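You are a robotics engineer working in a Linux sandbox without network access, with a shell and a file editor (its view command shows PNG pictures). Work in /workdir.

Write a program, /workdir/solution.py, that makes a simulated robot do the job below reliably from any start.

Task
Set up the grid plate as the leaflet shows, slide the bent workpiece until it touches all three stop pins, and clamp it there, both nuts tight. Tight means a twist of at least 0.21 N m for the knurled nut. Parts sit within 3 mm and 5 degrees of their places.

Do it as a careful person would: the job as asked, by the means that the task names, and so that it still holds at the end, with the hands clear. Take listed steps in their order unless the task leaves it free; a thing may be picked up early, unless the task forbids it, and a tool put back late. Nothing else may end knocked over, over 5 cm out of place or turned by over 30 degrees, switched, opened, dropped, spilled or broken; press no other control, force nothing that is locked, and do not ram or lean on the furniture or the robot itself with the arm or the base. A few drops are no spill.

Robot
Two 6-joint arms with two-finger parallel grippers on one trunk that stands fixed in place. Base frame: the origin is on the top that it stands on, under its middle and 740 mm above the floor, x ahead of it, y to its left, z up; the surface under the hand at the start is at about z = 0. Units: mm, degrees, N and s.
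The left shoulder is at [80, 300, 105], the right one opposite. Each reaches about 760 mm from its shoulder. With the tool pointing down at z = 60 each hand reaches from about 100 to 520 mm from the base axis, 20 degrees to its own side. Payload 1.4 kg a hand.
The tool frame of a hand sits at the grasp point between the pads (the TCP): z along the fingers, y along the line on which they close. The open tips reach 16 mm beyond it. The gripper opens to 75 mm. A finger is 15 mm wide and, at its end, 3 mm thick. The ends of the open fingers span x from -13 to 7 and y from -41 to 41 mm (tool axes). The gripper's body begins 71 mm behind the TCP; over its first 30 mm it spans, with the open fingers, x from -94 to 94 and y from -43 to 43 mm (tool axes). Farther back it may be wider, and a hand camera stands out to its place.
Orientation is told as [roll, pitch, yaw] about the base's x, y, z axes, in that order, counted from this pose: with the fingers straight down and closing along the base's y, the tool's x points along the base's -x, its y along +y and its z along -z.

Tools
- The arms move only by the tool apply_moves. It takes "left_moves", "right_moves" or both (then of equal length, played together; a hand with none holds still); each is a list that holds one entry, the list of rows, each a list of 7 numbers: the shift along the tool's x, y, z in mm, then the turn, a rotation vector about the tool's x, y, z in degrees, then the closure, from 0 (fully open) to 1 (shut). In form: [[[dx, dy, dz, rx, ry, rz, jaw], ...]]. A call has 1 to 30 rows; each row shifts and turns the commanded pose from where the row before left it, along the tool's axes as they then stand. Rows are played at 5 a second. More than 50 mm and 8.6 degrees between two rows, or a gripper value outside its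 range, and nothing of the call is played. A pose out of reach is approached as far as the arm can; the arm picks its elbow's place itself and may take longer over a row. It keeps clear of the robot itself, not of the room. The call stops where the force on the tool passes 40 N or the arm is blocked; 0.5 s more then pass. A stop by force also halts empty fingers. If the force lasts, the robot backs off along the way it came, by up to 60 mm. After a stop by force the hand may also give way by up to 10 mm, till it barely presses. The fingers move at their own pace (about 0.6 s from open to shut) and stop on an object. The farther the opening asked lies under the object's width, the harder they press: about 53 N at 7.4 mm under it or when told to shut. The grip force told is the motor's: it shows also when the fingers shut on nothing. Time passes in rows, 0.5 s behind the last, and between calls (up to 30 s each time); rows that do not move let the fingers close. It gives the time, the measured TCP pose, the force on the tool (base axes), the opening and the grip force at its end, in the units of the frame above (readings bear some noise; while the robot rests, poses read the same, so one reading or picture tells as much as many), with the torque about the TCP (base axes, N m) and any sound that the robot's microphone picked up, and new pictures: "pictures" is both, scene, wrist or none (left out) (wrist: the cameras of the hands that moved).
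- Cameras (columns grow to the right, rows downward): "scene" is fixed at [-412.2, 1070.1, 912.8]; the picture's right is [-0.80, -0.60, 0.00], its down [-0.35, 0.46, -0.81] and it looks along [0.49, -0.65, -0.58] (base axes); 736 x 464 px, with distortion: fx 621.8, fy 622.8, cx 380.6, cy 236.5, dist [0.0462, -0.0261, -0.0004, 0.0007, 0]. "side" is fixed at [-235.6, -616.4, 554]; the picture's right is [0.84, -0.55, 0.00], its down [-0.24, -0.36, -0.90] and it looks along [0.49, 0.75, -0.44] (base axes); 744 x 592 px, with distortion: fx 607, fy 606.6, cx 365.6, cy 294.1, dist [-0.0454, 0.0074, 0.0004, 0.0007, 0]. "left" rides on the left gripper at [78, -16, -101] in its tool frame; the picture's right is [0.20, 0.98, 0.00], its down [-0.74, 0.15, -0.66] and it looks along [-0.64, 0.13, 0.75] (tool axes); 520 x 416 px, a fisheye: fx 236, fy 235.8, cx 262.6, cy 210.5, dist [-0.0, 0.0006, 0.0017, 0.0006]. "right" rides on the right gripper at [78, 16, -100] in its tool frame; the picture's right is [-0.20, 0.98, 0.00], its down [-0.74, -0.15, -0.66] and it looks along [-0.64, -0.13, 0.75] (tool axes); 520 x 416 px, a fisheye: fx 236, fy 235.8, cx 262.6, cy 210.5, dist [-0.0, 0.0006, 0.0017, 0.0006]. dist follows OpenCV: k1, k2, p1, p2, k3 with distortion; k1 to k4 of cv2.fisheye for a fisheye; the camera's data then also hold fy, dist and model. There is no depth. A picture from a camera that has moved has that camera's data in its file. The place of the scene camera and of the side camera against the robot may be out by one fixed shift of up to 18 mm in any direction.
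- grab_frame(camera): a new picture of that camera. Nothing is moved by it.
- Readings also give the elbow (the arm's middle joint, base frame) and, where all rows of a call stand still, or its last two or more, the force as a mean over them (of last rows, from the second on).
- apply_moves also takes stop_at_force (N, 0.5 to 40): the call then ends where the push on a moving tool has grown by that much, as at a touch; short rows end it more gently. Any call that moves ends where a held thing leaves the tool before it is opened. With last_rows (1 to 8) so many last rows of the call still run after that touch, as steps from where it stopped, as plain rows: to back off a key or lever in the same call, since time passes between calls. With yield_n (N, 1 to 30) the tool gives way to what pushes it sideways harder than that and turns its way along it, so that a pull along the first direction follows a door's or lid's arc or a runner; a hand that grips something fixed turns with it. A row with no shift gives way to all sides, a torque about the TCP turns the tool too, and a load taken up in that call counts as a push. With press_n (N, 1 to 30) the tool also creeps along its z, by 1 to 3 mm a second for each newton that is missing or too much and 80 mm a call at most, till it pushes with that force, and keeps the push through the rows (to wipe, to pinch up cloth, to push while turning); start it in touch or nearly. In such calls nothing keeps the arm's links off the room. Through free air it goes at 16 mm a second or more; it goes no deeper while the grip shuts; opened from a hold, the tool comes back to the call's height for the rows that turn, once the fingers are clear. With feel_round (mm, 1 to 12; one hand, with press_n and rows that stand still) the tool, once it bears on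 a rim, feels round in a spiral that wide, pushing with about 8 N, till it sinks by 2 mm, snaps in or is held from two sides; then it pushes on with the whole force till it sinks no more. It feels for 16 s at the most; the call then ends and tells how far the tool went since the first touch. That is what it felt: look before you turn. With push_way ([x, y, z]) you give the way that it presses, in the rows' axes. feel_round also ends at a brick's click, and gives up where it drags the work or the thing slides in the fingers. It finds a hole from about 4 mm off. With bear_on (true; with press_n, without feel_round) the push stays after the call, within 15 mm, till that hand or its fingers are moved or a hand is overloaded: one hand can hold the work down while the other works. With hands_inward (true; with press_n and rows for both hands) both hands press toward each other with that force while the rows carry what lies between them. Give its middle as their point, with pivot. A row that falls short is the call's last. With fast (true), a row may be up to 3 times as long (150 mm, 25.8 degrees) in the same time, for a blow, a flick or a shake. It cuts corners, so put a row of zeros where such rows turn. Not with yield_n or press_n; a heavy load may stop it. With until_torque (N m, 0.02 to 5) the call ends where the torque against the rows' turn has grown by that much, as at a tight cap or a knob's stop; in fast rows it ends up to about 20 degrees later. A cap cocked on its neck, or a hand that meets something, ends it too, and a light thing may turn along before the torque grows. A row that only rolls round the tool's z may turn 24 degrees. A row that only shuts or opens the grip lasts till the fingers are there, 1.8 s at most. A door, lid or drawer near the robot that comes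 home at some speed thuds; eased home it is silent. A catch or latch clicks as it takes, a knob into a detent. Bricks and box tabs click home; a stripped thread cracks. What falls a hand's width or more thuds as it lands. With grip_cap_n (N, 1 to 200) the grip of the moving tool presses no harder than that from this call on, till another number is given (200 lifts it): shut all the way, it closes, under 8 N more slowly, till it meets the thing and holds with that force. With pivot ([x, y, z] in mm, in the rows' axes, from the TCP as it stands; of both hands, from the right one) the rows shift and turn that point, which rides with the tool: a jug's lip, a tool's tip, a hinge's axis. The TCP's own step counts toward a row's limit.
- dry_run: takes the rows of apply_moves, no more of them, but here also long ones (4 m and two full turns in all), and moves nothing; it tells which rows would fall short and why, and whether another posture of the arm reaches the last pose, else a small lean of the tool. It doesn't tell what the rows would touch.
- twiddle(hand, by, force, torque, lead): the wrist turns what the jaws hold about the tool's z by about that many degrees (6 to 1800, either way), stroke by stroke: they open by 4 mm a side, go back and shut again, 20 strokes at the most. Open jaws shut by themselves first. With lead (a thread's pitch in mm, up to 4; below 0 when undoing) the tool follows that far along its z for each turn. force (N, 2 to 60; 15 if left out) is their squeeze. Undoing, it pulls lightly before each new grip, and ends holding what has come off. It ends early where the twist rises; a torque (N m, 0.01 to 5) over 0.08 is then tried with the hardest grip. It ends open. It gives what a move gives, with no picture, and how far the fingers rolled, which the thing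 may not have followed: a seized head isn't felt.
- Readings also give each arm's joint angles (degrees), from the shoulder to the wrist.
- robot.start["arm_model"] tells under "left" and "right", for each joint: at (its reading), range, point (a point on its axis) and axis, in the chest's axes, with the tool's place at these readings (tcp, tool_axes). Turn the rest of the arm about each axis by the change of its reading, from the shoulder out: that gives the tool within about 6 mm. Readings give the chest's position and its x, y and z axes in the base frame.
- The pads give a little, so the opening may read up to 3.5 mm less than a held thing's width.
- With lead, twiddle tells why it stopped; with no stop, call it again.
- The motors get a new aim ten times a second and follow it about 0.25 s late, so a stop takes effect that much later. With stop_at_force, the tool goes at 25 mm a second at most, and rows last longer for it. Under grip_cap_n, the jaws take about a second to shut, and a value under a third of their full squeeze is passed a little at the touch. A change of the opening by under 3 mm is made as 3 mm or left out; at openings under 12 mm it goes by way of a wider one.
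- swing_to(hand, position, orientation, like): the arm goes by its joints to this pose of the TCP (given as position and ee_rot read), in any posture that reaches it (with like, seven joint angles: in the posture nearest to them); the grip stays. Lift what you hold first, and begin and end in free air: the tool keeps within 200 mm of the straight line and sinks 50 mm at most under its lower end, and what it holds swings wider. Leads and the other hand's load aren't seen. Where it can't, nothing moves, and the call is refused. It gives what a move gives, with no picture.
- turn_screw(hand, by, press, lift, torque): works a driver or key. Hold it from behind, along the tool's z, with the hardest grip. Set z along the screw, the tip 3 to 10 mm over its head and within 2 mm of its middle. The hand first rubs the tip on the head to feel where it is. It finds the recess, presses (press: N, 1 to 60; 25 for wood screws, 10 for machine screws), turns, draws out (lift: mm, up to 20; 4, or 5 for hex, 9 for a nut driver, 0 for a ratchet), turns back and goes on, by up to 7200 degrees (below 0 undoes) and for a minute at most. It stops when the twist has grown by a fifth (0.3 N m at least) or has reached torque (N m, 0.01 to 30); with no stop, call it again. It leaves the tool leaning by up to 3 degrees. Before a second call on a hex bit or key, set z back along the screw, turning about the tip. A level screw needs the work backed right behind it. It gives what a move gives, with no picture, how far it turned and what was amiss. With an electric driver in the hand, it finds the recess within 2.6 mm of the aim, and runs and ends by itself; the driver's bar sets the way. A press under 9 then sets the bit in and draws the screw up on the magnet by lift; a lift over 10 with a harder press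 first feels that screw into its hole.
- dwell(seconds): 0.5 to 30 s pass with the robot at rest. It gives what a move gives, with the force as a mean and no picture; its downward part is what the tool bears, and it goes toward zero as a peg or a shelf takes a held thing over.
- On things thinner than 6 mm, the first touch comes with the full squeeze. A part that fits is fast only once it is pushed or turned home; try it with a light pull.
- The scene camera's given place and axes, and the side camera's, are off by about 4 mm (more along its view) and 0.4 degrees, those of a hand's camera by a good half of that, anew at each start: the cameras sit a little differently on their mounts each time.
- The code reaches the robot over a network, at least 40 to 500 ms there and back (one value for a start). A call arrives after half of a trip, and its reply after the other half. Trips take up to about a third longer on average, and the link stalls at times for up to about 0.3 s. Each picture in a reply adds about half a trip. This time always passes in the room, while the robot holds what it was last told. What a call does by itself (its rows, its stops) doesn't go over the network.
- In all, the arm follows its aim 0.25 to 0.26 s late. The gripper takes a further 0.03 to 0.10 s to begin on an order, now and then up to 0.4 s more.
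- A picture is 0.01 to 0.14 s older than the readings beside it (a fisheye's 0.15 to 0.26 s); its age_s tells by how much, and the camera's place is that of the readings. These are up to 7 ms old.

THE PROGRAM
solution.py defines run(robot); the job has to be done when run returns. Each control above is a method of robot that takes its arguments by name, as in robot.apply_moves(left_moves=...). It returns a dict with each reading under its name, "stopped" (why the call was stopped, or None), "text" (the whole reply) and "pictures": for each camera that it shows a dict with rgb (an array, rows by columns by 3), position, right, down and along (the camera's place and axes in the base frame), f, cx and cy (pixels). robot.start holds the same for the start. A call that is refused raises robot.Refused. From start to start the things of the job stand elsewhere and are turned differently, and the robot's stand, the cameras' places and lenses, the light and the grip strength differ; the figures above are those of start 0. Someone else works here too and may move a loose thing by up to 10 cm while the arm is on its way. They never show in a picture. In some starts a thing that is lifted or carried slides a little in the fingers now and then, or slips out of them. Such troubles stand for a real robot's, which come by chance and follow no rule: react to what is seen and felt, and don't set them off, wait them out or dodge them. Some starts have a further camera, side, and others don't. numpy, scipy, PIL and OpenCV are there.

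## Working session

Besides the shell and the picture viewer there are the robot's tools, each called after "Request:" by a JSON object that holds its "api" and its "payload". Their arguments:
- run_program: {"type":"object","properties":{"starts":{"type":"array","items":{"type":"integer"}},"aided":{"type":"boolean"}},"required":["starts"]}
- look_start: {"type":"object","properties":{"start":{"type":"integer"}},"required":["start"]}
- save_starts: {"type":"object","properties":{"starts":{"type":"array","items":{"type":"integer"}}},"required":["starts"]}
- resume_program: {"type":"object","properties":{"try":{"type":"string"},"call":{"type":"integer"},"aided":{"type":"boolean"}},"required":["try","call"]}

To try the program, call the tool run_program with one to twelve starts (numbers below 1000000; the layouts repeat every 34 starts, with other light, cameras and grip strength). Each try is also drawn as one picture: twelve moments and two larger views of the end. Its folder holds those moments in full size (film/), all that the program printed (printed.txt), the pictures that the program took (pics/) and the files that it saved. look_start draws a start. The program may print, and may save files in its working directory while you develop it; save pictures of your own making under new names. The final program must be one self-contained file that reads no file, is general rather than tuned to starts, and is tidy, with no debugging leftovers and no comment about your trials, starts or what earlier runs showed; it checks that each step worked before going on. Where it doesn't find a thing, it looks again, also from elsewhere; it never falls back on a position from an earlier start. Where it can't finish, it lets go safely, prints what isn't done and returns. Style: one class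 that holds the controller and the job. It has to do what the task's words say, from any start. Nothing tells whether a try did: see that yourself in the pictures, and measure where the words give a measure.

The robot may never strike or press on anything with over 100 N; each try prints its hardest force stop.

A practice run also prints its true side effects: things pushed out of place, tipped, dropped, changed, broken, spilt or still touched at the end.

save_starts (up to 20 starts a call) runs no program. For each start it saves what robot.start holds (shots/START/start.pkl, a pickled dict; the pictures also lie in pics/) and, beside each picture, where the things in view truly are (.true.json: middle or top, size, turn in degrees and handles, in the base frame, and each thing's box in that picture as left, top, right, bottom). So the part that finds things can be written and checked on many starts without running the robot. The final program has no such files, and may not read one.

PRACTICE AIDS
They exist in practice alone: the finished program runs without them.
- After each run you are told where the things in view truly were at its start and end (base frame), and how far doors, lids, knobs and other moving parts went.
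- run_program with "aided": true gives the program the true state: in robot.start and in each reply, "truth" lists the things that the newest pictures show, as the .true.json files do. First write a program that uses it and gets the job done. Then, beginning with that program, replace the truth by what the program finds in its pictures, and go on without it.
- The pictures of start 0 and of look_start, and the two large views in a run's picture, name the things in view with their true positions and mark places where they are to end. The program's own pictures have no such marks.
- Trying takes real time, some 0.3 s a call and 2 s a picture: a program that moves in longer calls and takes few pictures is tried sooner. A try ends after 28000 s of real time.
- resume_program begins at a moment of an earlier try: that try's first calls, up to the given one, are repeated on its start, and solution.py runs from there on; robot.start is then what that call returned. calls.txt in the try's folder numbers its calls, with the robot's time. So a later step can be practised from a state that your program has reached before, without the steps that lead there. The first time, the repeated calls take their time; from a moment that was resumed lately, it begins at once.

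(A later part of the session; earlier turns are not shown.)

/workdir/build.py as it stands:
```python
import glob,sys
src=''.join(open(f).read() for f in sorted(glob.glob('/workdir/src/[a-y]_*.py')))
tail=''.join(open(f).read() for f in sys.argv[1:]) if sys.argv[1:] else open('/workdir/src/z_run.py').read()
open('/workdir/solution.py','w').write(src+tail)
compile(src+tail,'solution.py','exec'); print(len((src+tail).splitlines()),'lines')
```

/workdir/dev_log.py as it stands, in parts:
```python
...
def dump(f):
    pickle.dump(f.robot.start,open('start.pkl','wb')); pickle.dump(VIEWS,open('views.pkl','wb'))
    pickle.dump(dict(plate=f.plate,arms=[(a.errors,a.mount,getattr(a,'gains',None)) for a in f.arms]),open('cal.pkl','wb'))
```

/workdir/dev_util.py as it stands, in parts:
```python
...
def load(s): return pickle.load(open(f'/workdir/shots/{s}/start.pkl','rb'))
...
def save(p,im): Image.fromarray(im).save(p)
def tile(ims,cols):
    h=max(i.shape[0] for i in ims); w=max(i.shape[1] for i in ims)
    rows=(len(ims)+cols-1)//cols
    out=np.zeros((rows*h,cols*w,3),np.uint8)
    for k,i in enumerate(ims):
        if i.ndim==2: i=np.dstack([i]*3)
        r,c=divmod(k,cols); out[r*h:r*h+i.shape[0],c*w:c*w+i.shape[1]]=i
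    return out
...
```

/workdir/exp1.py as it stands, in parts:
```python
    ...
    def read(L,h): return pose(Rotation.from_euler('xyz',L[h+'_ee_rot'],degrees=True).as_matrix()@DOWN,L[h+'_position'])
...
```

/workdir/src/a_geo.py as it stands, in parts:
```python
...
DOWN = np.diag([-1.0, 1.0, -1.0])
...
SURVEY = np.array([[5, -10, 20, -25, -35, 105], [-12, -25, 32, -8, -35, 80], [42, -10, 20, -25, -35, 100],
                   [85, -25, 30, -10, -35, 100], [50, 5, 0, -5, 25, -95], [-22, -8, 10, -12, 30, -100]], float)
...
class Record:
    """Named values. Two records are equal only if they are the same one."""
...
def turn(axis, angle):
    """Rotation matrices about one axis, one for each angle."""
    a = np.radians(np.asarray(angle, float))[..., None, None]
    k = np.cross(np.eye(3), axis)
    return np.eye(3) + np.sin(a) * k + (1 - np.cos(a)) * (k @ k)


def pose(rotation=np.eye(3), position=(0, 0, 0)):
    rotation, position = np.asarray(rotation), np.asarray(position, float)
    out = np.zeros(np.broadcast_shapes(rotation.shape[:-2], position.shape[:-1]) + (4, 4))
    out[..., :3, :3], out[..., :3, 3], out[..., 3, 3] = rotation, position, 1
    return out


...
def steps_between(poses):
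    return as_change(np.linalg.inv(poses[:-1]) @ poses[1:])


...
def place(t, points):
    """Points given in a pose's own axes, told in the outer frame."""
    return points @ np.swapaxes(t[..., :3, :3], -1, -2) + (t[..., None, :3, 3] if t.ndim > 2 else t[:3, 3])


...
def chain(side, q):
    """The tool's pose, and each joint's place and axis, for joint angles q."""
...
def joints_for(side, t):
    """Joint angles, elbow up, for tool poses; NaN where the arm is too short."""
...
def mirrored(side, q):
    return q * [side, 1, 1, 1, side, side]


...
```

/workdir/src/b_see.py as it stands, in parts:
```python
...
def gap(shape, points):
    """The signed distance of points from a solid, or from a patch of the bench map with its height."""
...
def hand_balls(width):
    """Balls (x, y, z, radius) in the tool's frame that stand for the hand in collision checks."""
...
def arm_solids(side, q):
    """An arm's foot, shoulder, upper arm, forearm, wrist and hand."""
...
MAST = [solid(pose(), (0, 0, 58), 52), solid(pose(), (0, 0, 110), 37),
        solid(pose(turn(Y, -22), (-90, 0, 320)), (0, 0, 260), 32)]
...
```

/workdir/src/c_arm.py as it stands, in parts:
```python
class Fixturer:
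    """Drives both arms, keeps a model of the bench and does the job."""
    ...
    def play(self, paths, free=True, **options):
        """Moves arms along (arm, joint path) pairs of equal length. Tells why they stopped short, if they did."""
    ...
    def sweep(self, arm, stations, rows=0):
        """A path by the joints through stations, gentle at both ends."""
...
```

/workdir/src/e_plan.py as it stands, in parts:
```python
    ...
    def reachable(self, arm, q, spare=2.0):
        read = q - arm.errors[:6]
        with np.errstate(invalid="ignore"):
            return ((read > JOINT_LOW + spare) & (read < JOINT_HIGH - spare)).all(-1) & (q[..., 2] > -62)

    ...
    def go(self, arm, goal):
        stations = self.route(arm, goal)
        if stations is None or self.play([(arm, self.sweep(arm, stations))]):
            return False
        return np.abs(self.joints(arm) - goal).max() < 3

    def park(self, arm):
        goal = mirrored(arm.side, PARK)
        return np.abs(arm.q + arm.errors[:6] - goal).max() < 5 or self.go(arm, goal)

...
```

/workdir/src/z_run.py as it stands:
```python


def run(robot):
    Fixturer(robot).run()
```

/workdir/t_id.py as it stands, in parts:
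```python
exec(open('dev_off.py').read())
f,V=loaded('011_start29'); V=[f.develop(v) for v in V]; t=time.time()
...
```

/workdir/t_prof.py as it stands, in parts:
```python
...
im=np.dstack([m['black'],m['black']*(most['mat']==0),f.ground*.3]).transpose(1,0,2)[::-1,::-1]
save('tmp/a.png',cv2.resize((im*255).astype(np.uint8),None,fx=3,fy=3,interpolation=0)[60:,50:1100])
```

```bash
cd /workdir && awk '/installed pad D2/{p=1} p' runs/016_start29/log.txt | cut -c1-190 | head -48; echo; awk '/installed pin B3/{p=1} p' runs/016_start29/log.txt | cut -c1-190 | grep -v settle | head -36
```

```text
310s #133 === installed pad D2
320s #136  identify [36] pin 0.70 [ 77.3 145.    7.8] t90 y-43 | pin 0.49 [ 75.9 157.2   7.4] t90 y-82 0.2cpu
320s #136 plan pin  right cost 15.9 stop None [ 73.8 179.8   7.8] axis [ 0.1 -1.   0. ] toolz [-0.1  0.7 -0.7] q [ 81.  15.  33. -91.  11.  11.] 1.2cpu
335s #140   fit v37 pin q=0.78 [ 1.7  0.2  0.8 -0.1 -0.  -0.1  0. ] at [ 78.9 145.1   8.6]
338s #142   settle True [ 0.9 -0.   0.9]
340s #143 grasp True w 14.8 [-27.8  -0.   45.5]
342s #144   glide  [-0.5 -3.6 -7.3] F [-0.6  0.2 -3.8] w 14.8
342s #144 plan pin held right cost 2.2 stop B3 [306.8  59.4   8. ] axis [0. 0. 1.] toolz [ 0.7 -0.2 -0.7] q [ 73.  38.  -3. -37. -43.  93.] 0.0cpu
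348s #146   fit v38 pin q=0.85 [-1.3  0.3  0.7 -0.   7.8  0.6 -0.3] at [309.8  54.8  74.1]
348s #146   plate_in [-4.1  1.4  1.7  0.1  0.5  0.2]
348s #146 PUT FAILED B3 grip [-22.6   0.   49.6]
348s #146 plan pin held right cost 1.8 stop B3 [306.8  59.4   8. ] axis [0. 0. 1.] toolz [ 0.6 -0.2 -0.8] q [ 71.  36.  -6. -34. -35.  96.] 0.0cpu
350s #148   fit v39 pin q=0.70 [-0.3  0.1  0.2 -0.  -0.   0.1 -0.1] at [308.9  59.7  76. ]
350s #148   plate_in [-3.3  1.7  1.6 -0.   0.5  0.1]
352s #149   glide  [-1.4  0.1 -2.3] F [0.1 0.  0.7] w 14.8
360s #156   settle False [ 0.3  0.9 -0.5]
362s #157   dip 79.7 F [-2.3 -2.5  1.9]
363s #158   glide  [-0.  -1.7 -2.2] F [-1.2 -7.3 -3.1] w 14.8
367s #162   settle True [ 0.1 -0.   0.1]
369s #163   dip 79.7 F [-0.4  0.5  3.2]
370s #164   glide  [ 1.2  0.1 -2.7] F [ 1.2  7.1 -1.1] w 14.6
375s #169   settle True [ 0.1  0.3 -0.4]
377s #170   dip 80.0 F [ 0.2 -0.9  2.7]
378s #171   glide  [-0.1 -1.9 -0.1] F [-1.6 -7.5 -3.3] w 14.6
381s #174   settle True [ 0.4 -0.2  0.8]
383s #175   dip 79.8 F [-0.7 -5.4  0.7]
384s #176   glide  [ 1.7  0.3 -2.1] F [-2.8 -5.8 -4.6] w 14.6
391s #183   settle False [0.4 0.3 0.2]
393s #184   dip 80.3 F [0.3 2.2 1.1]
394s #185   glide  [-0.2  0.1 -0.6] F [-1.3 -9.  -1.9] w 14.6
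402s #192   settle False [-0.2 -0.   0.4]
404s #193   dip 80.3 F [-1.8 -4.4  1.9]
405s #194   glide  [ 1.1  0.8 -2.6] F [ 1.4  9.9 -0.4] w 14.6
412s #201   settle False [ 0.4  0.3 -0.6]
414s #202   dip 79.6 F [-1.2 -3.4  1.9]
415s #203   glide  [-0.5  0.8 -0.6] F [ 0.1 -0.5 -2.9] w 14.6
415s #203 PUT FAILED B3 grip [-22.9   0.1  49.7]
415s #203 plan pin held right cost 1.8 stop B3 [306.8  59.4   8. ] axis [0. 0. 1.] toolz [ 0.6 -0.2 -0.8] q [ 71.  36.  -6. -34. -35.  96.] 0.0cpu
417s #205   fit v40 pin q=0.75 [-0.1 -0.1  0.2  0.  -0.1 -0.1 -0.1] at [307.   59.5  71.3]
417s #205   plate_in [-4.6  0.7  1.6  0.   0.7  0.3]
419s #206   glide  [-0.2 -0.6  3.4] F [0.6 1.4 0.5] w 14.6
424s #211   settle True [0.4 0.2 0.1]
426s #212   dip 79.9 F [-1.5 -5.2  1.4]
427s #213   glide  [ 0.6 -0.8 -2.8] F [1.9 6.  0.1] w 14.6
432s #218   settle True [0.5 0.  0.2]
434s #219   dip 80.3 F [-0.5 -2.4  0.6]
435s #220   glide  [-0.1  1.8 -2.1] F [ 2.1  9.3 -1.4] w 14.6
442s #227   settle False [-0.3  0.   0.2]

3089s #2180 === installed pin B3
3100s #2183  identify [90] pin 0.80 [447.5 211.8  34.8] t0 y-0 | pin 0.38 [462.2 219.1   7.7] t90 y-154 0.3cpu
3100s #2183 plan pin  left cost 5.0 stop None [447.6 211.9  -0.2] axis [-0. -0.  1.] toolz [ 0.3 -0.1 -1. ] q [-12.  28.  -0. -42.  -1.  -3.] 0.3cpu
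3104s #2185   fit v91 pin q=0.94 [ 0.5  1.2  0.1  0.1 -0.2 -0.   0.1] at [447.9 213.   34.9]
3111s #2189 grasp True w 14.9 [ 6.   0.  35.7]
3112s #2190   glide  [-1.5  0.2 -5.3] F [-2.2 -0.4 -3.1] w 14.9
3112s #2190 plan pin held left cost 0.3 stop C4 [346.9  19.5   8. ] axis [0. 0. 1.] toolz [ 0.2 -0.1 -1. ] q [-43.  28.  -2. -40.   3.  13.] 0.1cpu
3116s #2192   fit v92 pin q=1.00 [-0.6 -0.  -0.1  0.4  0.5 -0.1 -0.1] at [346.   21.5  73.2]
3116s #2192   plate_in [-0.1  0.4 -0.2  0.1  0.1  0.1]
3118s #2193   glide  [-0.6  0.4  0.3] F [ 0.6 -0.7 -0.4] w 14.9
3125s #2199   dip 55.7 F [-7.1  4.8  0.4]
3126s #2200   glide  [-1.3  0.  -5.5] F [-0.1  0.3 -3.5] w 14.9
3135s #2208   dip 56.6 F [-2.8  1.7  0.4]
3136s #2209   glide  [-0.7  0.6 -1.7] F [ 4.  -3.2 -0.2] w 14.9
3139s #2211   dip 56.1 F [-5.4  5.3 -1.6]
3140s #2212   glide  [-1.8 -0.8 -2.4] F [-4.5  1.5 -3.6] w 14.9
3150s #2220   dip 57.1 F [-1.7  1.4  0.6]
3151s #2221   glide  [-0.4  0.4 -0.3] F [ 1.6 -1.7 -2.1] w 14.9
3158s #2227   dip 55.6 F [-1.   0.4  0.2]
3159s #2228   glide  [-2.   2.1 -1.9] F [-1.3 -0.7 -2.1] w 14.9
3163s #2231   dip 58.0 F [-4.3  3.7 -0.2]
3164s #2232   glide  [ 0.7 -1.  -1.4] F [ 3.7 -3.1 -1. ] w 14.9
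3172s #2238   dip 58.1 F [-5.8  5.1 -1.4]
3173s #2239   glide  [-1.2 -0.4  1.6] F [-2.9  0.1 -4.7] w 14.9
3173s #2239 PUT FAILED C4 grip [ 5.8 -0.3 35.5]
3173s #2239 plan pin held left cost 0.4 stop C4 [346.9  19.5   8. ] axis [0. 0. 1.] toolz [ 0.2 -0.1 -1. ] q [-43.  28.  -1. -40.   3.  13.] 0.1cpu
3175s #2241   fit v93 pin q=0.93 [ 0.2  0.1 -0.2  0.4 -0.1 -0.2 -0.2] at [347.2  18.6  73.8]
3175s #2241   plate_in [-0.   0.2 -0.   0.1  0.   0.2]
3177s #2242   glide  [1.7 0.4 5.7] F [ 0.2 -0.6  2.1] w 14.9
3184s #2248   dip 52.6 F [ 0.8 -1.5  0.3]
3185s #2249   glide  [-0.5  0.2  1.6] F [ 4.6 -5.4  3.5] w 14.9
3185s #2249 put C4 grip [ 5.9 -0.5 35.3]
3189s #2252   plate_in [-0.1 -0.   0.4  0.1 -0.1  0.1]
3189s #2252   fit v94 pin q=0.87 [-0.1 -0.3 -0.1 -0.4 -0.6  0.   0.1] at [346.7  19.4  43.3]
3189s #2252   offset 94 [ 0.6  0.2 -0.1  0.5 -0.4  0. ]
3189s #2252 sits pin
```

```bash
cd /workdir
cat > exp7.py <<'EOF'
import pickle
def run(robot):
    f=Fixturer(robot); arm=f.arms[0]
    for a in f.arms: a.errors=a.errors*0
    raised=[(a,mirrored(a.side,SURVEY[0])) for a in f.arms]; n=max(len(f.sweep(a,[q])) for a,q in raised)
    f.play([(a,f.sweep(a,[q],n)) for a,q in raised]); f.park(f.arms[1]); f.go(arm,np.array([40,-5,20,-30,0,0.]))
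    for q in ([101,-37,72,-56,-48,-64],[-77.3,-38.9,66.3,-76.6,-6.5,-17.6],[-61.7,-20.7,45.5,-24.6,-0.2,58.1],[-62,-17,54,-37,0,58]):
        path=np.linspace(arm.aim,q,13)
        r=robot.dry_run(left_moves=[[[*s,0] for s in steps_between(chain(1,path)[0]).tolist()]])
        print(q,{k:v for k,v in r.items() if k!='pictures'})
EOF
python build.py exp7.py
```

```text
1868 lines
```

Request:
{"api": "run_program", "payload": {"starts": [0]}}

```text
start 0: the program ran to its end; ended at 13 s after 7 calls; force stops 0; side effects: none; picture: runs/017_start0/film.png
truly, at the start (base frame, mm): rest pad middle [460.0, 477.0, 15.0], turned -156.0 degrees; rest pad middle [392.0, 191.0, 15.0], turned 142.0 degrees; rest pad middle [393.0, 279.0, 15.0], turned 138.0 degrees; stop pin middle [277.0, 598.0, 28.0], turned -51.0 degrees; stop pin middle [181.0, 339.0, 28.0], turned 46.0 degrees; stop pin middle [431.0, 413.0, 28.0], turned 0.0 degrees; bent steel workpiece middle [395.0, -64.0, 17.0], turned -92.0 degrees; spacer sleeve middle [84.0, 55.0, 9.0], turned -154.0 degrees; clamp strap middle [328.0, -189.0, 5.0], turned 97.0 degrees; spacer sleeve middle [101.0, 182.0, 9.0], turned 32.0 degrees; clamp strap middle [177.0, -117.0, 5.0], turned 48.0 degrees; knurled nut middle [303.0, -60.0, 9.0], turned 98.0 degrees; knurled nut middle [56.0, 130.0, 9.0], turned 21.0 degrees; leaflet middle [571.0, 192.0, 133.0], turned -94.0 degrees; parts bin middle [590.0, -320.0, 63.0], turned -87.0 degrees; rubber mallet middle [630.0, 620.0, 29.0], turned -82.0 degrees
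truly, at the end (base frame, mm): rest pad middle [460.0, 477.0, 15.0], turned -156.0 degrees; rest pad middle [392.0, 191.0, 15.0], turned 142.0 degrees; rest pad middle [393.0, 279.0, 15.0], turned 138.0 degrees; stop pin middle [277.0, 598.0, 28.0], turned -51.0 degrees; stop pin middle [181.0, 339.0, 28.0], turned 46.0 degrees; stop pin middle [431.0, 413.0, 28.0], turned 0.0 degrees; bent steel workpiece middle [395.0, -64.0, 17.0], turned -92.0 degrees; spacer sleeve middle [84.0, 55.0, 9.0], turned -154.0 degrees; clamp strap middle [328.0, -189.0, 5.0], turned 97.0 degrees; spacer sleeve middle [101.0, 182.0, 9.0], turned 32.0 degrees; clamp strap middle [177.0, -117.0, 5.0], turned 48.0 degrees; knurled nut middle [303.0, -60.0, 9.0], turned 98.0 degrees; knurled nut middle [56.0, 130.0, 9.0], turned 21.0 degrees; rubber mallet middle [630.0, 620.0, 29.0], turned -82.0 degrees; leaflet middle [571.0, 192.0, 133.0], turned -94.0 degrees
[101, -37, 72, -56, -48, -64] {'stopped': None, 'text': "left hand would fall short: row 10, 11, 12 (row 10: the arm would meet the robot's body; short by 11.0 mm and 4.0 degrees; no clear posture reaches the last pose from here; it does with the tool turned by [-8.0, -4.0, -12.0] degrees about the base axes)", 'left hand would fall short': "row 10, 11, 12 (row 10: the arm would meet the robot's body; short by 11.0 mm and 4.0 degrees; no clear posture reaches the last pose from here; it does with the tool turned by [-8.0, -4.0, -12.0] degrees about the base axes)"}
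[-77.3, -38.9, 66.3, -76.6, -6.5, -17.6] {'stopped': None, 'text': 'every row is in reach', 'every row is in reach': ''}
[-61.7, -20.7, 45.5, -24.6, -0.2, 58.1] {'stopped': None, 'text': 'every row is in reach', 'every row is in reach': ''}
[-62, -17, 54, -37, 0, 58] {'stopped': None, 'text': "left hand would fall short: row 12 (row 12: the arm would meet the robot's body; short by 4.0 mm and 0.0 degrees; no clear posture reaches the last pose from here; it does with the tool turned by [-10.0, 11.0, 0.0] degrees about the base axes)", 'left hand would fall short': "row 12 (row 12: the arm would meet the robot's body; short by 4.0 mm and 0.0 degrees; no clear posture reaches the last pose from here; it does with the tool turned by [-10.0, 11.0, 0.0] degrees about the base axes)"}
```

```bash
cd /workdir && cat > exp7.py <<'EOF'
import pickle,re
def run(robot):
    f=Fixturer(robot); arm=f.arms[0]
    for a in f.arms: a.errors=a.errors*0
    raised=[(a,mirrored(a.side,SURVEY[0])) for a in f.arms]; n=max(len(f.sweep(a,[q])) for a,q in raised)
    f.play([(a,f.sweep(a,[q],n)) for a,q in raised]); f.park(f.arms[1]); f.go(arm,np.array([20,-5,5,-20,0,0.]))
    rng=np.random.default_rng(1); out=[]
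    while len(out)<700:
        if rng.random()<.7: p=[60,300,0]+turn(Z,rng.uniform(-140,140))[:,0]*rng.uniform(50,190)
        else: p=turn(Z,rng.uniform(-60,100))[:,0]*rng.uniform(30,150)
        p[2]=rng.uniform(10,60) if rng.random()<.6 else rng.uniform(60,220)
        T=pose(turn(Z,rng.uniform(-180,180))@turn(Y,rng.uniform(-55,40))@turn(X,rng.normal(0,15))@DOWN,p); q=joints_for(1,T)
        if not f.reachable(arm,q,3): continue
        safe=np.array([np.clip(q[0],-60,120),0,8,-25,q[4],q[5]]); jaw=rng.choice([0,.5])
        path=np.vstack([np.linspace(arm.aim,safe,6),safe+(q-safe)*np.linspace(.28,1,25)[:,None]])
        try: r=robot.dry_run(left_moves=[[[*s,jaw] for s in steps_between(chain(1,path)[0]).tolist()]])
        except robot.Refused as e: print(e); continue
        out.append((path,jaw,r['text']))
    pickle.dump(out,open('dry.pkl','wb'))
EOF
python build.py exp7.py
```

```text
1877 lines
```

Request:
{"api": "run_program", "payload": {"starts": [0]}}

```text
start 0: the program ran to its end; ended at 74 s after 703 calls; force stops 0; side effects: none; picture: runs/018_start0/film.png
truly, at the start (base frame, mm): rest pad middle [460.0, 477.0, 15.0], turned -156.0 degrees; rest pad middle [392.0, 191.0, 15.0], turned 142.0 degrees; rest pad middle [393.0, 279.0, 15.0], turned 138.0 degrees; stop pin middle [277.0, 598.0, 28.0], turned -51.0 degrees; stop pin middle [181.0, 339.0, 28.0], turned 46.0 degrees; stop pin middle [431.0, 413.0, 28.0], turned 0.0 degrees; bent steel workpiece middle [395.0, -64.0, 17.0], turned -92.0 degrees; spacer sleeve middle [84.0, 55.0, 9.0], turned -154.0 degrees; clamp strap middle [328.0, -189.0, 5.0], turned 97.0 degrees; spacer sleeve middle [101.0, 182.0, 9.0], turned 32.0 degrees; clamp strap middle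 [177.0, -117.0, 5.0], turned 48.0 degrees; knurled nut middle [303.0, -60.0, 9.0], turned 98.0 degrees; knurled nut middle [56.0, 130.0, 9.0], turned 21.0 degrees; leaflet middle [571.0, 192.0, 133.0], turned -94.0 degrees; parts bin middle [590.0, -320.0, 63.0], turned -87.0 degrees; rubber mallet middle [630.0, 620.0, 29.0], turned -82.0 degrees
truly, at the end (base frame, mm): rest pad middle [460.0, 477.0, 15.0], turned -156.0 degrees; rest pad middle [392.0, 191.0, 15.0], turned 142.0 degrees; rest pad middle [393.0, 279.0, 15.0], turned 138.0 degrees; stop pin middle [277.0, 598.0, 28.0], turned -51.0 degrees; stop pin middle [181.0, 339.0, 28.0], turned 46.0 degrees; stop pin middle [431.0, 413.0, 28.0], turned 0.0 degrees; bent steel workpiece middle [395.0, -64.0, 17.0], turned -92.0 degrees; spacer sleeve middle [84.0, 55.0, 9.0], turned -154.0 degrees; clamp strap middle [328.0, -189.0, 5.0], turned 97.0 degrees; spacer sleeve middle [101.0, 182.0, 9.0], turned 32.0 degrees; clamp strap middle [177.0, -117.0, 5.0], turned 48.0 degrees; knurled nut middle [303.0, -60.0, 9.0], turned 98.0 degrees; knurled nut middle [56.0, 130.0, 9.0], turned 21.0 degrees; leaflet middle [571.0, 192.0, 133.0], turned -94.0 degrees; rubber mallet middle [630.0, 620.0, 29.0], turned -82.0 degrees
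```

```bash
cd /workdir && cat > t_self.py <<'EOF'
exec(open('dev_off.py').read())
import re,collections
D=pickle.load(open('runs/018_start0/dry.pkl','rb'))
print(collections.Counter(re.sub(r'[-\d., \[\]]+',' ',t.split('(')[-1].split(';')[0])[:80] for _,_,t in D))
f=Fixturer(Record(start=pickle.load(open('runs/016_start0/start.pkl','rb')))); arm=f.arms[0]; arm.errors*=0
Q,J,L=[],[],[]
for path,jaw,t in D:
    m=re.search(r'short: row (\d+)',t)
    if m is None: Q.append(path[-1]);J.append(jaw);L.append(0); continue
    if 'body' not in t.split(';')[0]: continue
    k=int(m.group(1))
    if k>7: Q+=[path[k-1],path[k]];J+=[jaw]*2;L+=[1,2]
Q,J,L=map(np.array,(Q,J,L)); pickle.dump((Q,J,L),open('tmp/self.pkl','wb'))
G=[]
for q,j in zip(Q,J):
    b=hand_balls(75*(1-j)); P=place(chain(1,q)[0],b[:,:3]); G.append([(gap(s,P)-b[:,3]).min() for s in arm_solids(1,q)[:3]+MAST])
G=np.array(G); g=G.min(1); print(np.bincount(L))
for l in (0,2): print(l,np.percentile(g[L==l],[0,5,25,50,75,90,95,100]))
for k,n in enumerate(['foot','shoulder','upper','mast0','mast1','mast2']):
    m=(G.argmin(1)==k); 
    if (m&(L==2)).sum()>2: print(n,(m&(L==2)).sum(),np.percentile(g[m&(L==2)],[0,10,50,90,100]), 'free',np.percentile(g[m&(L<2)],[0,10,50]))
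bad=np.where((L==2)&(g>14))[0]
for i in bad[:25]: print(Q[i].round(),J[i],G[i].round(),chain(1,Q[i])[0][:3,3].round())
EOF
python t_self.py
```

```text
Counter({"row : the arm would meet the robot's body": 435, 'every row is in reach': 265})
[265 434 434]
0 [-38.38  -7.82   9.17  26.28  47.23  63.39  74.22 101.16]
2 [-38.95 -24.41 -11.88  -3.91   3.69  14.56  25.53  56.18]
shoulder 157 [-38.95 -15.88  -0.23  19.04  50.82] free [-34.42  -8.38   8.91]
upper 99 [-26.03 -12.9    2.28  24.29  56.18] free [-26.99  -3.3   15.99]
mast0 15 [-8.99 -7.2  -1.9   6.49  9.  ] free [-4.73 -1.38  8.12]
mast1 51 [-38.59 -16.82  -6.62   7.65  22.47] free [-36.66 -11.67   1.93]
mast2 112 [-38.22 -23.54 -12.02  -0.74  11.72] free [-39.6  -17.49  -2.92]
[  4. -29.  55. -24. -26. -85.] 0.5 [ 44.  18.  18. 227. 230. 235.] [187. 277.  39.]
[-63. -30.  56. -29. -20.  67.] 0.5 [68. 26. 28. 68. 77. 84.] [ 32. 142.  64.]
[-121.  -18.   48.  -20.   16.  -64.] 0.5 [79. 33. 36. 76. 66. 70.] [ 71. 153.  70.]
[125.   8.  43. -24. -18.  29.] 0.0 [ 61.  35.  24. 332. 347. 352.] [ 48. 440.  30.]
[  63.  -12.   44.  -12.  -16. -107.] 0.5 [ 70.  37.  46. 344. 350. 356.] [125. 416.  49.]
[132.  11.  41. -20. -12.  35.] 0.5 [ 66.  48.  33. 339. 353. 359.] [ 26. 425.  29.]
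[-125.  -21.   60.  -29.   53.   98.] 0.5 [59. 27. 21. 64. 65. 70.] [ 77. 136.  39.]
[ 44.   0.  43. -19.  17. -50.] 0.5 [ 80.  47.  49. 364. 376. 380.] [ 91. 443.  53.]
[-61. -30.  51. -26. -12.  56.] 0.5 [72. 33. 30. 84. 91. 98.] [ 65. 148.  71.]
[ 88. -24.  54. -32.   8. -60.] 0.5 [ 65.  38.  32. 329. 334. 335.] [  4. 443.  41.]
[-73. -24.  47. -23. -21. -78.] 0.5 [77. 44. 45. 91. 62. 66.] [ 85. 150.  62.]
[-57.  -0.  53. -31. -34.  56.] 0.0 [55. 28. 31. 37. 50. 51.] [ 22. 133.  42.]
[-102.  -10.   38.  -28.   40.   79.] 0.5 [132. 103. 103.  36.  18.  22.] [89. 79. 73.]
[-79. -30.  57. -29. -13.  92.] 0.5 [58. 27. 24. 62. 64. 65.] [  9. 142.  52.]
[-84.   5.  40. -18.   0.   1.] 0.0 [67. 27. 14. 31. 41. 44.] [ 71. 190.  45.]
[ -52.  -15.   46.  -13.  -33. -108.] 0.0 [ 56.  20.  29. 102.  96. 103.] [ 99. 159.  57.]
[-124.  -40.   58.  -31.    5.  -65.] 0.5 [58. 23. 20. 78. 85. 91.] [ 27. 153.  57.]
[ 42.   4.  41. -17.  13. -30.] 0.5 [ 64.  41.  21. 350. 362. 366.] [103. 419.  50.]
[-96. -16.  43. -18.  22.  81.] 0.5 [83. 51. 55. 65. 58. 64.] [ 66. 151.  62.]
[ 90.   3.  45. -25. -12.  50.] 0.0 [ 57.  33.  38. 346. 360. 364.] [129. 423.  26.]
[-42.  -0.  46. -22. -11.  70.] 0.5 [ 81.  51.  51. 100.  83.  90.] [106. 162.  31.]
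[-136.  -44.   72.  -52.   25.  -83.] 0.0 [41. 17. 25. 21. 36. 50.] [ 21. 112.  39.]
[-38.  -1.  46. -23. -19.  33.] 0.0 [ 51.  28.  23. 104. 119. 123.] [101. 170.  46.]
[-58. -34.  53. -21.  23. -91.] 0.5 [ 58.  16.  20. 167. 172. 176.] [218. 245.  91.]
[-74.  -8.  43. -17. -30. -81.] 0.0 [66. 32. 37. 56. 34. 41.] [ 53. 154.  49.]
```

```bash
cd /workdir && cat > t_self2.py <<'EOF'
exec(open('dev_off.py').read())
Q,J,L=pickle.load(open('tmp/self.pkl','rb'))
tool,joints,axes=chain(1,Q); n=len(Q)
sw=turn(Z,Q[:,0]); up,fo,wr=(sw@turn(Y,Q[:,1:k].sum(-1)) for k in (2,3,4))
def grid(xs,ys,zs): return np.array([[x,y,z] for x in xs for y in ys for z in zs],float)
B={'hand':(tool,grid(range(-90,91,15),(0,),range(-190,21,15))),'hand2':(tool,grid(range(-90,91,30),(25,50),range(-130,21,25))),
   'knuckle':(pose(wr,joints[:,3]),grid(range(-60,61,20),(0,),range(-100,41,20))),'fore':(pose(fo,joints[:,3]),grid(range(-120,31,30),(0,),range(-40,41,20)))}
A={'swing':(pose(sw,joints[:,0]),grid(range(-20,61,20),(0,),range(-100,41,20))),'upper':(pose(up,joints[:,1]),grid((-20,0,20),(0,),range(0,200,25))),
   'fix':(pose(np.eye(3)[None].repeat(n,0)),np.vstack([grid((0,),(0,),range(0,160,20)),[[-np.sin(np.radians(22))*t+0,0,95+np.cos(np.radians(22))*t] for t in range(0,400,30)]]))}
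names,D=[],[]
for bn,(bf,bp) in B.items():
    for an,(af,ap) in A.items():
        PA=place(af,ap); d=np.linalg.norm(place(bf,bp)[:,:,None]-PA[:,None],axis=-1)
        if bn=='hand2': d=np.minimum(d,np.linalg.norm(place(bf,bp*[1,-1,1])[:,:,None]-PA[:,None],axis=-1))
        D.append(d.reshape(n,-1).astype(np.float32)); names+=[(bn,b.astype(int).tolist(),an,a.astype(int).tolist()) for b in bp for a in ap]
D=np.hstack(D); hit=L==2; print(D.shape)
thr=np.sort(D[~hit],0)[2]; left=hit.copy()
for k in range(22):
    c=(D[left]<thr).sum(0); j=c.argmax(); left&=~(D[:,j]<thr[j]); print(names[j],round(float(thr[j])),c[j],left.sum())
EOF
python t_self2.py
```

```text
(1133, 32594)
('hand', [-45, 0, -70], 'upper', [20, 0, 0]) 92 32 402
('hand2', [0, 50, -55], 'upper', [20, 0, 0]) 40 22 380
('hand', [-30, 0, -85], 'fix', [0, 0, 120]) 77 20 360
('hand2', [-90, 50, -55], 'upper', [-20, 0, 0]) 77 14 346
('hand2', [-30, 25, -30], 'fix', [0, 0, 80]) 60 14 332
('hand', [-15, 0, -190], 'upper', [-20, 0, 175]) 197 13 319
('hand2', [-90, 50, -80], 'fix', [0, 0, 100]) 38 13 306
('hand', [90, 0, -115], 'swing', [20, 0, 20]) 42 11 295
('hand2', [0, 50, -80], 'swing', [40, 0, 0]) 43 10 285
('hand2', [90, 25, -55], 'upper', [20, 0, 0]) 16 10 275
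('hand2', [0, 50, -30], 'fix', [0, 0, 60]) 54 10 265
('hand', [-45, 0, -130], 'fix', [-67, 0, 261]) 111 9 256
('hand2', [90, 50, -130], 'upper', [20, 0, 100]) 24 9 247
('hand', [90, 0, -85], 'upper', [20, 0, 50]) 18 8 239
('hand2', [-90, 50, -105], 'fix', [-22, 0, 150]) 40 8 231
('hand2', [0, 25, 20], 'fix', [0, 0, 20]) 50 8 223
('hand2', [-30, 50, -80], 'swing', [20, 0, 0]) 64 7 216
('hand2', [-60, 50, -55], 'fix', [-33, 0, 178]) 50 7 209
('knuckle', [-60, 0, 0], 'swing', [20, 0, -100]) 206 7 202
('hand', [90, 0, -85], 'swing', [60, 0, 20]) 21 6 196
('hand', [75, 0, -130], 'fix', [0, 0, 140]) 25 6 190
('hand2', [0, 25, -5], 'fix', [0, 0, 95]) 48 6 184
```

```bash
cd /workdir && cat > t_self3.py <<'EOF'
exec(open('dev_off.py').read())
Q,J,L=pickle.load(open('tmp/self.pkl','rb'))
tool,joints,axes=chain(1,Q)
G=[]
for q,j in zip(Q,J):
    b=hand_balls(75*(1-j)); P=place(chain(1,q)[0],b[:,:3]); G.append([(gap(s,P)-b[:,3]).min() for s in arm_solids(1,q)[:3]+MAST])
G=np.array(G); own=G[:,3:].min(1)>35; g=G[:,:3].min(1)
S=np.einsum('nij,ni->nj',tool[:,:3,:3],joints[:,1]-tool[:,:3,3])
def sc(x,y,m,xl,yl,name):
    im=np.full((420,420,3),255,np.uint8)
    for a,b,l in zip(x[m],y[m],L[m]): cv2.circle(im,(int((a-xl[0])/(xl[1]-xl[0])*420),int(420-(b-yl[0])/(yl[1]-yl[0])*420)),2,[(0,170,0),(0,0,255),(255,0,0)][l],-1)
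    cv2.putText(im,f'{name} {xl} {yl}',(3,12),0,.4,(0,0,0)); im[210]=im[:,210]=200; im[0]=im[:,0]=0; return im
fold=Q[:,2]; W=joints[:,4]-joints[:,1]; 
ims=[sc(S[:,0],S[:,1],own,(-250,250),(-250,250),'shoulder in tool xy'),sc(Q[:,2],g,own,(20,90),(-50,100),'q3 vs gap'),sc(Q[:,3],g,own,(-120,0),(-50,100),'q4 vs gap'),
 sc(Q[:,5],g,own,(-120,120),(-50,100),'q6 vs gap'),sc(Q[:,4],g,own,(-90,90),(-50,100),'q5 vs gap'),sc(S[:,2],g,own,(-250,100),(-50,100),'Sz vs gap')]
save('tmp/a.png',tile(ims,3))
EOF
python t_self3.py
```

```text
(no output)
```

View /workdir/tmp/a.png

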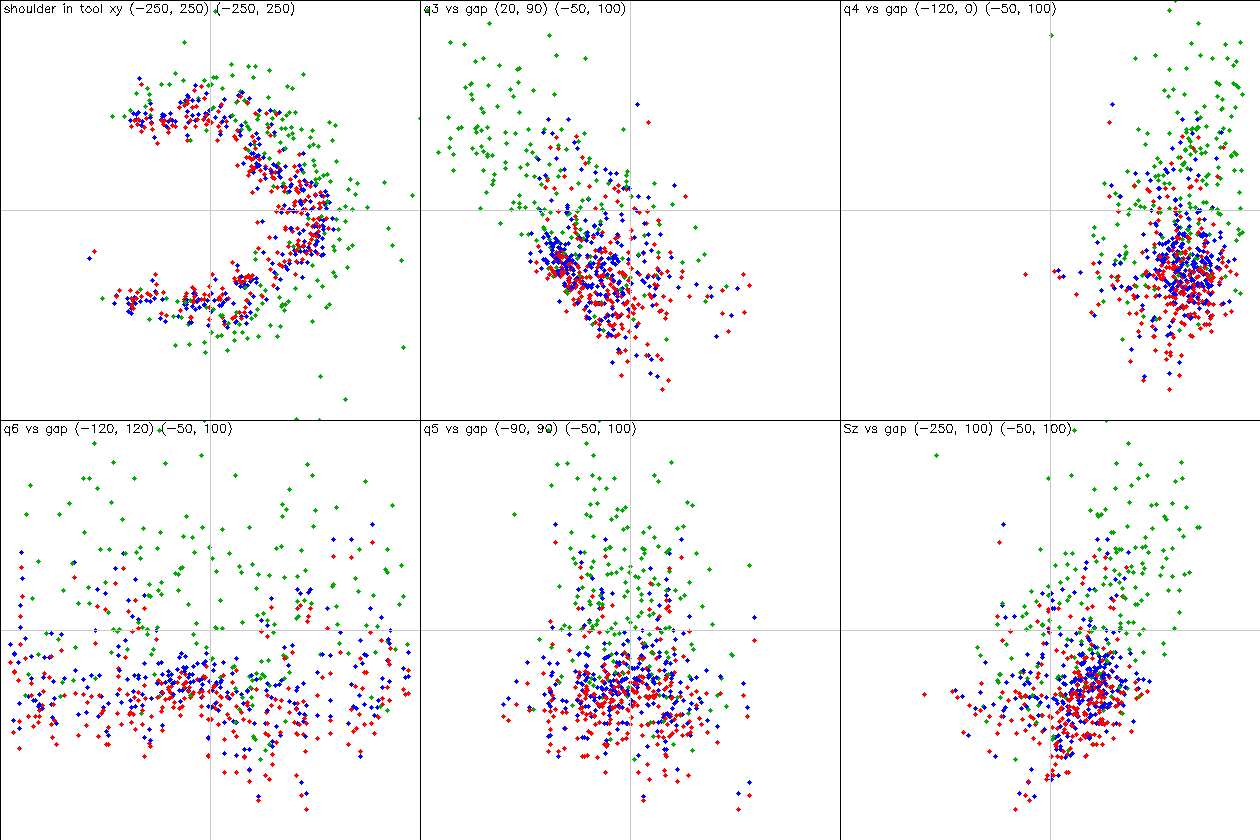

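```bash
cd /workdir && cat > t_self3.py <<'EOF'
exec(open('dev_off.py').read())
Q,J,L=pickle.load(open('tmp/self.pkl','rb'))
tool,joints,axes=chain(1,Q)
G=[];PP=[]
for q,j in zip(Q,J):
    b=hand_balls(75*(1-j)); P=place(chain(1,q)[0],b[:,:3]); PP.append(P); G.append([(gap(s,P)-b[:,3]).min() for s in arm_solids(1,q)[:3]+MAST])
G=np.array(G); g=G.min(1); PP=np.array(PP); R=b[:,3]
big=(L==2)&(g>12)
def seg(P,a,b):
    a,b=np.array(a,float),np.array(b,float); t=np.clip((P-a)@(b-a)/((b-a)@(b-a)),0,1); return np.linalg.norm(P-a-t[...,None]*(b-a),axis=-1)
best=[]
for half in range(40,125,10):
  for z in (-10,0,10,20,30):
    for x in (50,60,70):
      d=(seg(PP,(x,300-half,z),(x,300+half,z))-R).min(1)
      for r in range(20,90,4): best.append(((d[big]<r).sum()-(d[L<2]<r).sum()*.5,(d[big]<r).sum(),(d[L<2]<r).sum(),half,z,x,r))
print(big.sum(),sorted(best)[-6:])
_,_,_,half,z,x,r=max(best); d=(seg(PP,(x,300-half,z),(x,300+half,z))-R).min(1)
for i in np.where(big&(d>r))[0]: print(Q[i].round(),J[i],G[i].round(),tool[i][:3,3].round(),round(d[i]))
fr=np.where((L<2)&(d<r+5))[0]; print([ (tool[i][:3,3].round().astype(int).tolist(),round(d[i])) for i in fr[np.argsort(d[fr])][:12]])
EOF
python t_self3.py; grep -A1 "===== sleeve" runs/012_start0/log.txt | head; grep "plan sleeve" runs/012_start0/log.txt | cut -c1-170
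```

```text
50 [(np.float64(6.5), np.int64(31), np.int64(49), 100, 20, 50, 44), (np.float64(6.5), np.int64(34), np.int64(55), 120, 20, 50, 40), (np.float64(7.0), np.int64(31), np.int64(48), 120, 20, 60, 36), (np.float64(8.0), np.int64(10), np.int64(4), 80, 30, 50, 32), (np.float64(9.0), np.int64(25), np.int64(32), 120, 20, 60, 32), (np.float64(10.0), np.int64(29), np.int64(38), 100, 10, 50, 48)]
[  4. -29.  55. -24. -26. -85.] 0.5 [ 44.  18.  18. 227. 230. 235.] [187. 277.  39.] 115
[-63. -30.  56. -29. -20.  67.] 0.5 [68. 26. 28. 68. 77. 84.] [ 32. 142.  64.] 56
[-121.  -18.   48.  -20.   16.  -64.] 0.5 [79. 33. 36. 76. 66. 70.] [ 71. 153.  70.] 57
[  63.  -12.   44.  -12.  -16. -107.] 0.5 [ 70.  37.  46. 344. 350. 356.] [125. 416.  49.] 64
[-125.  -21.   60.  -29.   53.   98.] 0.5 [59. 27. 21. 64. 65. 70.] [ 77. 136.  39.] 50
[-61. -30.  51. -26. -12.  56.] 0.5 [72. 33. 30. 84. 91. 98.] [ 65. 148.  71.] 54
[-73. -24.  47. -23. -21. -78.] 0.5 [77. 44. 45. 91. 62. 66.] [ 85. 150.  62.] 53
[-102.  -10.   38.  -28.   40.   79.] 0.5 [132. 103. 103.  36.  18.  22.] [89. 79. 73.] 120
[-79. -30.  57. -29. -13.  92.] 0.5 [58. 27. 24. 62. 64. 65.] [  9. 142.  52.] 56
[ 42.   4.  41. -17.  13. -30.] 0.5 [ 64.  41.  21. 350. 362. 366.] [103. 419.  50.] 53
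[-96. -16.  43. -18.  22.  81.] 0.5 [83. 51. 55. 65. 58. 64.] [ 66. 151.  62.] 52
[-58. -34.  53. -21.  23. -91.] 0.5 [ 58.  16.  20. 167. 172. 176.] [218. 245.  91.] 111
[ 53.  -9.  42. -17.  16. -37.] 0.5 [ 75.  40.  33. 357. 364. 364.] [ 74. 438.  74.] 55
[-100.   -5.   41.  -26.   21.  -42.] 0.0 [91. 62. 60. 32. 22. 24.] [120. 125.  65.] 74
[ 125.   -9.   42.  -11.  -21. -108.] 0.5 [ 77.  47.  56. 334. 345. 348.] [ -1. 425.  53.] 50
[ -33.  -11.   53.  -20.    4. -105.] 0.5 [ 44.  15.  16. 184. 199. 201.] [187. 282.  21.] 100
[-23. -33.  55. -23.  11.  86.] 0.5 [ 49.  15.  16. 147. 146. 152.] [174. 242.  43.] 103
[-107.  -38.   64.  -43.   13. -109.] 0.5 [57. 34. 30. 52. 56. 60.] [ 79. 103.  45.] 55
[-56. -33.  59. -30. -11. 103.] 0.5 [44. 18. 13. 93. 67. 65.] [ 81. 136.  45.] 53
[106. -10.  49. -24.  12. -41.] 0.5 [ 55.  25.  26. 297. 297. 296.] [-30. 387.  41.] 56
[-102.  -12.   38.  -25.   26.  -15.] 0.5 [114.  34.  34.  55.  22.  27.] [105. 119.  92.] 101
[([45, 446, 32], 13), ([96, 407, 27], 17), ([91, 215, 31], 20), ([105, 422, 38], 24), ([68, 462, 29], 24), ([22, 431, 30], 24), ([50, 465, 24], 25), ([11, 441, 25], 26), ([44, 167, 43], 28), ([71, 442, 38], 28), ([0, 158, 37], 29), ([63, 142, 24], 29)]
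312s #177 ===== sleeve C1
327s #181   fit v48 sleeve q=0.94 [-3.5 -0.2  3.4 -0.2 -0.2  0.   0.4] at [80.5 54.8 11.9]
--
355s #198 ===== sleeve E1
358s #200   fit v52 sleeve q=0.99 [-3.  -1.   3.4 -0.2 -0.2  0.1  0.4] at [ 98.  181.   11.9]
327s #181 plan sleeve  left cost 9.7 stop None [80.6 54.8  3.4] axis [-0.  0.  1.] toolz [-0.2  0.1 -1. ] q [-69.  20.  21. -28. -10.  34.] 2.8cpu
338s #187 plan sleeve held left cost 3.6 stop C1 [176.9 218.5  22. ] axis [0. 0. 1.] toolz [ 0.2  0.1 -1. ] q [-65. -25.  58. -31.  14. -84.] 0.0cpu
358s #200 plan sleeve  left cost 7.1 stop None [ 98.  180.9   3.4] axis [-0.  0.  1.] toolz [-0.   0.4 -0.9] q [-75.   8.  40. -26.   4. -12.] 3.1cpu
368s #206 plan sleeve held left cost 1.6 stop E1 [177.3 138.5  22. ] axis [0. 0. 1.] toolz [ 0.4  0.  -0.9] q [ -80.  -19.   58.  -42.   21. -101.] 0.0cpu
```

```bash
cd /workdir && cat > t_self4.py <<'EOF'
exec(open('t_self3.py').read().split('def seg')[0])
import re
D=pickle.load(open('runs/018_start0/dry.pkl','rb'))
big=(L==2)&(g>22)
for i in np.where(big)[0][:10]:
    p,j,t=[d for d in D if (np.abs(d[0]-Q[i]).sum(1)<1e-9).any()][0]
    print(Q[i].round(),tool[i][:3,3].round(),'->',chain(1,p[-1])[0][:3,3].round(),re.sub(r'row (\d+)(, \d+)*, (\d+) ',r'\1..\3 ',t)[27:150])
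def grid(xs,ys,zs): return np.array([[x,y,z] for x in xs for y in ys for z in zs],float)
bp=grid(range(-90,91,15),(-40,-20,0,20,40),range(-130,21,15)); B=place(tool,bp)
ap=grid(range(0,121,30),range(-130,131,20),range(-20,121,20)); left=(L==2)&(g>12)
D=np.minimum(*[np.linalg.norm(B[:,:,None].astype(np.float32)-(ap[ap[:,1]>0]*[1,s,1]+[0,300,0]).astype(np.float32),axis=-1) for s in (1,-1)]) if 0 else None
A=ap[ap[:,1]>0]; best=[]
for a in A:
    d=np.minimum(*[np.linalg.norm(B-(a*[1,s,1]+[0,300,0]),axis=-1) for s in (1,-1)]); thr=np.sort(d[L<2],0)[3]; c=(d[left]<thr).sum(0); j=c.argmax(); best.append((c[j],a.tolist(),bp[j].tolist(),round(thr[j])))
print(left.sum(),*sorted(best)[-5:],sep='\n')
EOF
python t_self4.py
```

```text
[-63. -30.  56. -29. -20.  67.] [ 32. 142.  64.] -> [  4. 196.  17.]  22..30 (row 22: the arm would meet the robot's body; short by 4.0 mm and 0.0 degrees; no clear posture reaches the last po
[-121.  -18.   48.  -20.   16.  -64.] [ 71. 153.  70.] -> [ 68. 175.  58.]  26..30 (row 26: the arm would meet the robot's body; short by 8.0 mm and 3.0 degrees; no clear posture reaches the last po
[125.   8.  43. -24. -18.  29.] [ 48. 440.  30.] -> [ 64. 415.  24.]  26..30 (row 26: the arm would meet the robot's body; short by 9.0 mm and 2.0 degrees; no clear posture reaches the last po
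[  63.  -12.   44.  -12.  -16. -107.] [125. 416.  49.] -> [101. 369.  37.]  24..30 (row 24: the arm would meet the robot's body; short by 5.0 mm and 1.0 degrees; no clear posture reaches the last po
[132.  11.  41. -20. -12.  35.] [ 26. 425.  29.] -> [ 38. 408.  27.]  27..30 (row 27: the arm would meet the robot's body; short by 10.0 mm and 2.0 degrees; no clear posture reaches the last p
[ 44.   0.  43. -19.  17. -50.] [ 91. 443.  53.] -> [ 81. 433.  50.]  28..30 (row 28: the arm would meet the robot's body; short by 7.0 mm and 1.0 degrees; no clear posture reaches the last po
[-61. -30.  51. -26. -12.  56.] [ 65. 148.  71.] -> [ 38. 195.  29.]  22..30 (row 22: the arm would meet the robot's body; short by 3.0 mm and 0.0 degrees; no clear posture reaches the last po
[ 88. -24.  54. -32.   8. -60.] [  4. 443.  41.] -> [  3. 424.  27.]  27..30 (row 27: the arm would meet the robot's body; short by 5.0 mm and 0.0 degrees; no clear posture reaches the last po
[-73. -24.  47. -23. -21. -78.] [ 85. 150.  62.] -> [ 77. 167.  51.]  27..30 (row 27: the arm would meet the robot's body; short by 4.0 mm and 0.0 degrees; no clear posture reaches the last po
[-57.  -0.  53. -31. -34.  56.] [ 22. 133.  42.] -> [ 22. 133.  42.]  row 30 (row 30: the arm would meet the robot's body; short by 7.0 mm and 1.0 degrees; no clear posture reaches the last po
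50
(np.int64(9), [60.0, 110.0, -20.0], [-45.0, -20.0, -40.0], 100)
(np.int64(9), [60.0, 130.0, 60.0], [-30.0, 0.0, -55.0], 46)
(np.int64(11), [30.0, 130.0, 0.0], [-45.0, -20.0, -10.0], 54)
(np.int64(11), [30.0, 130.0, 40.0], [-15.0, 0.0, 5.0], 28)
(np.int64(11), [60.0, 70.0, 40.0], [0.0, 40.0, 5.0], 49)
```

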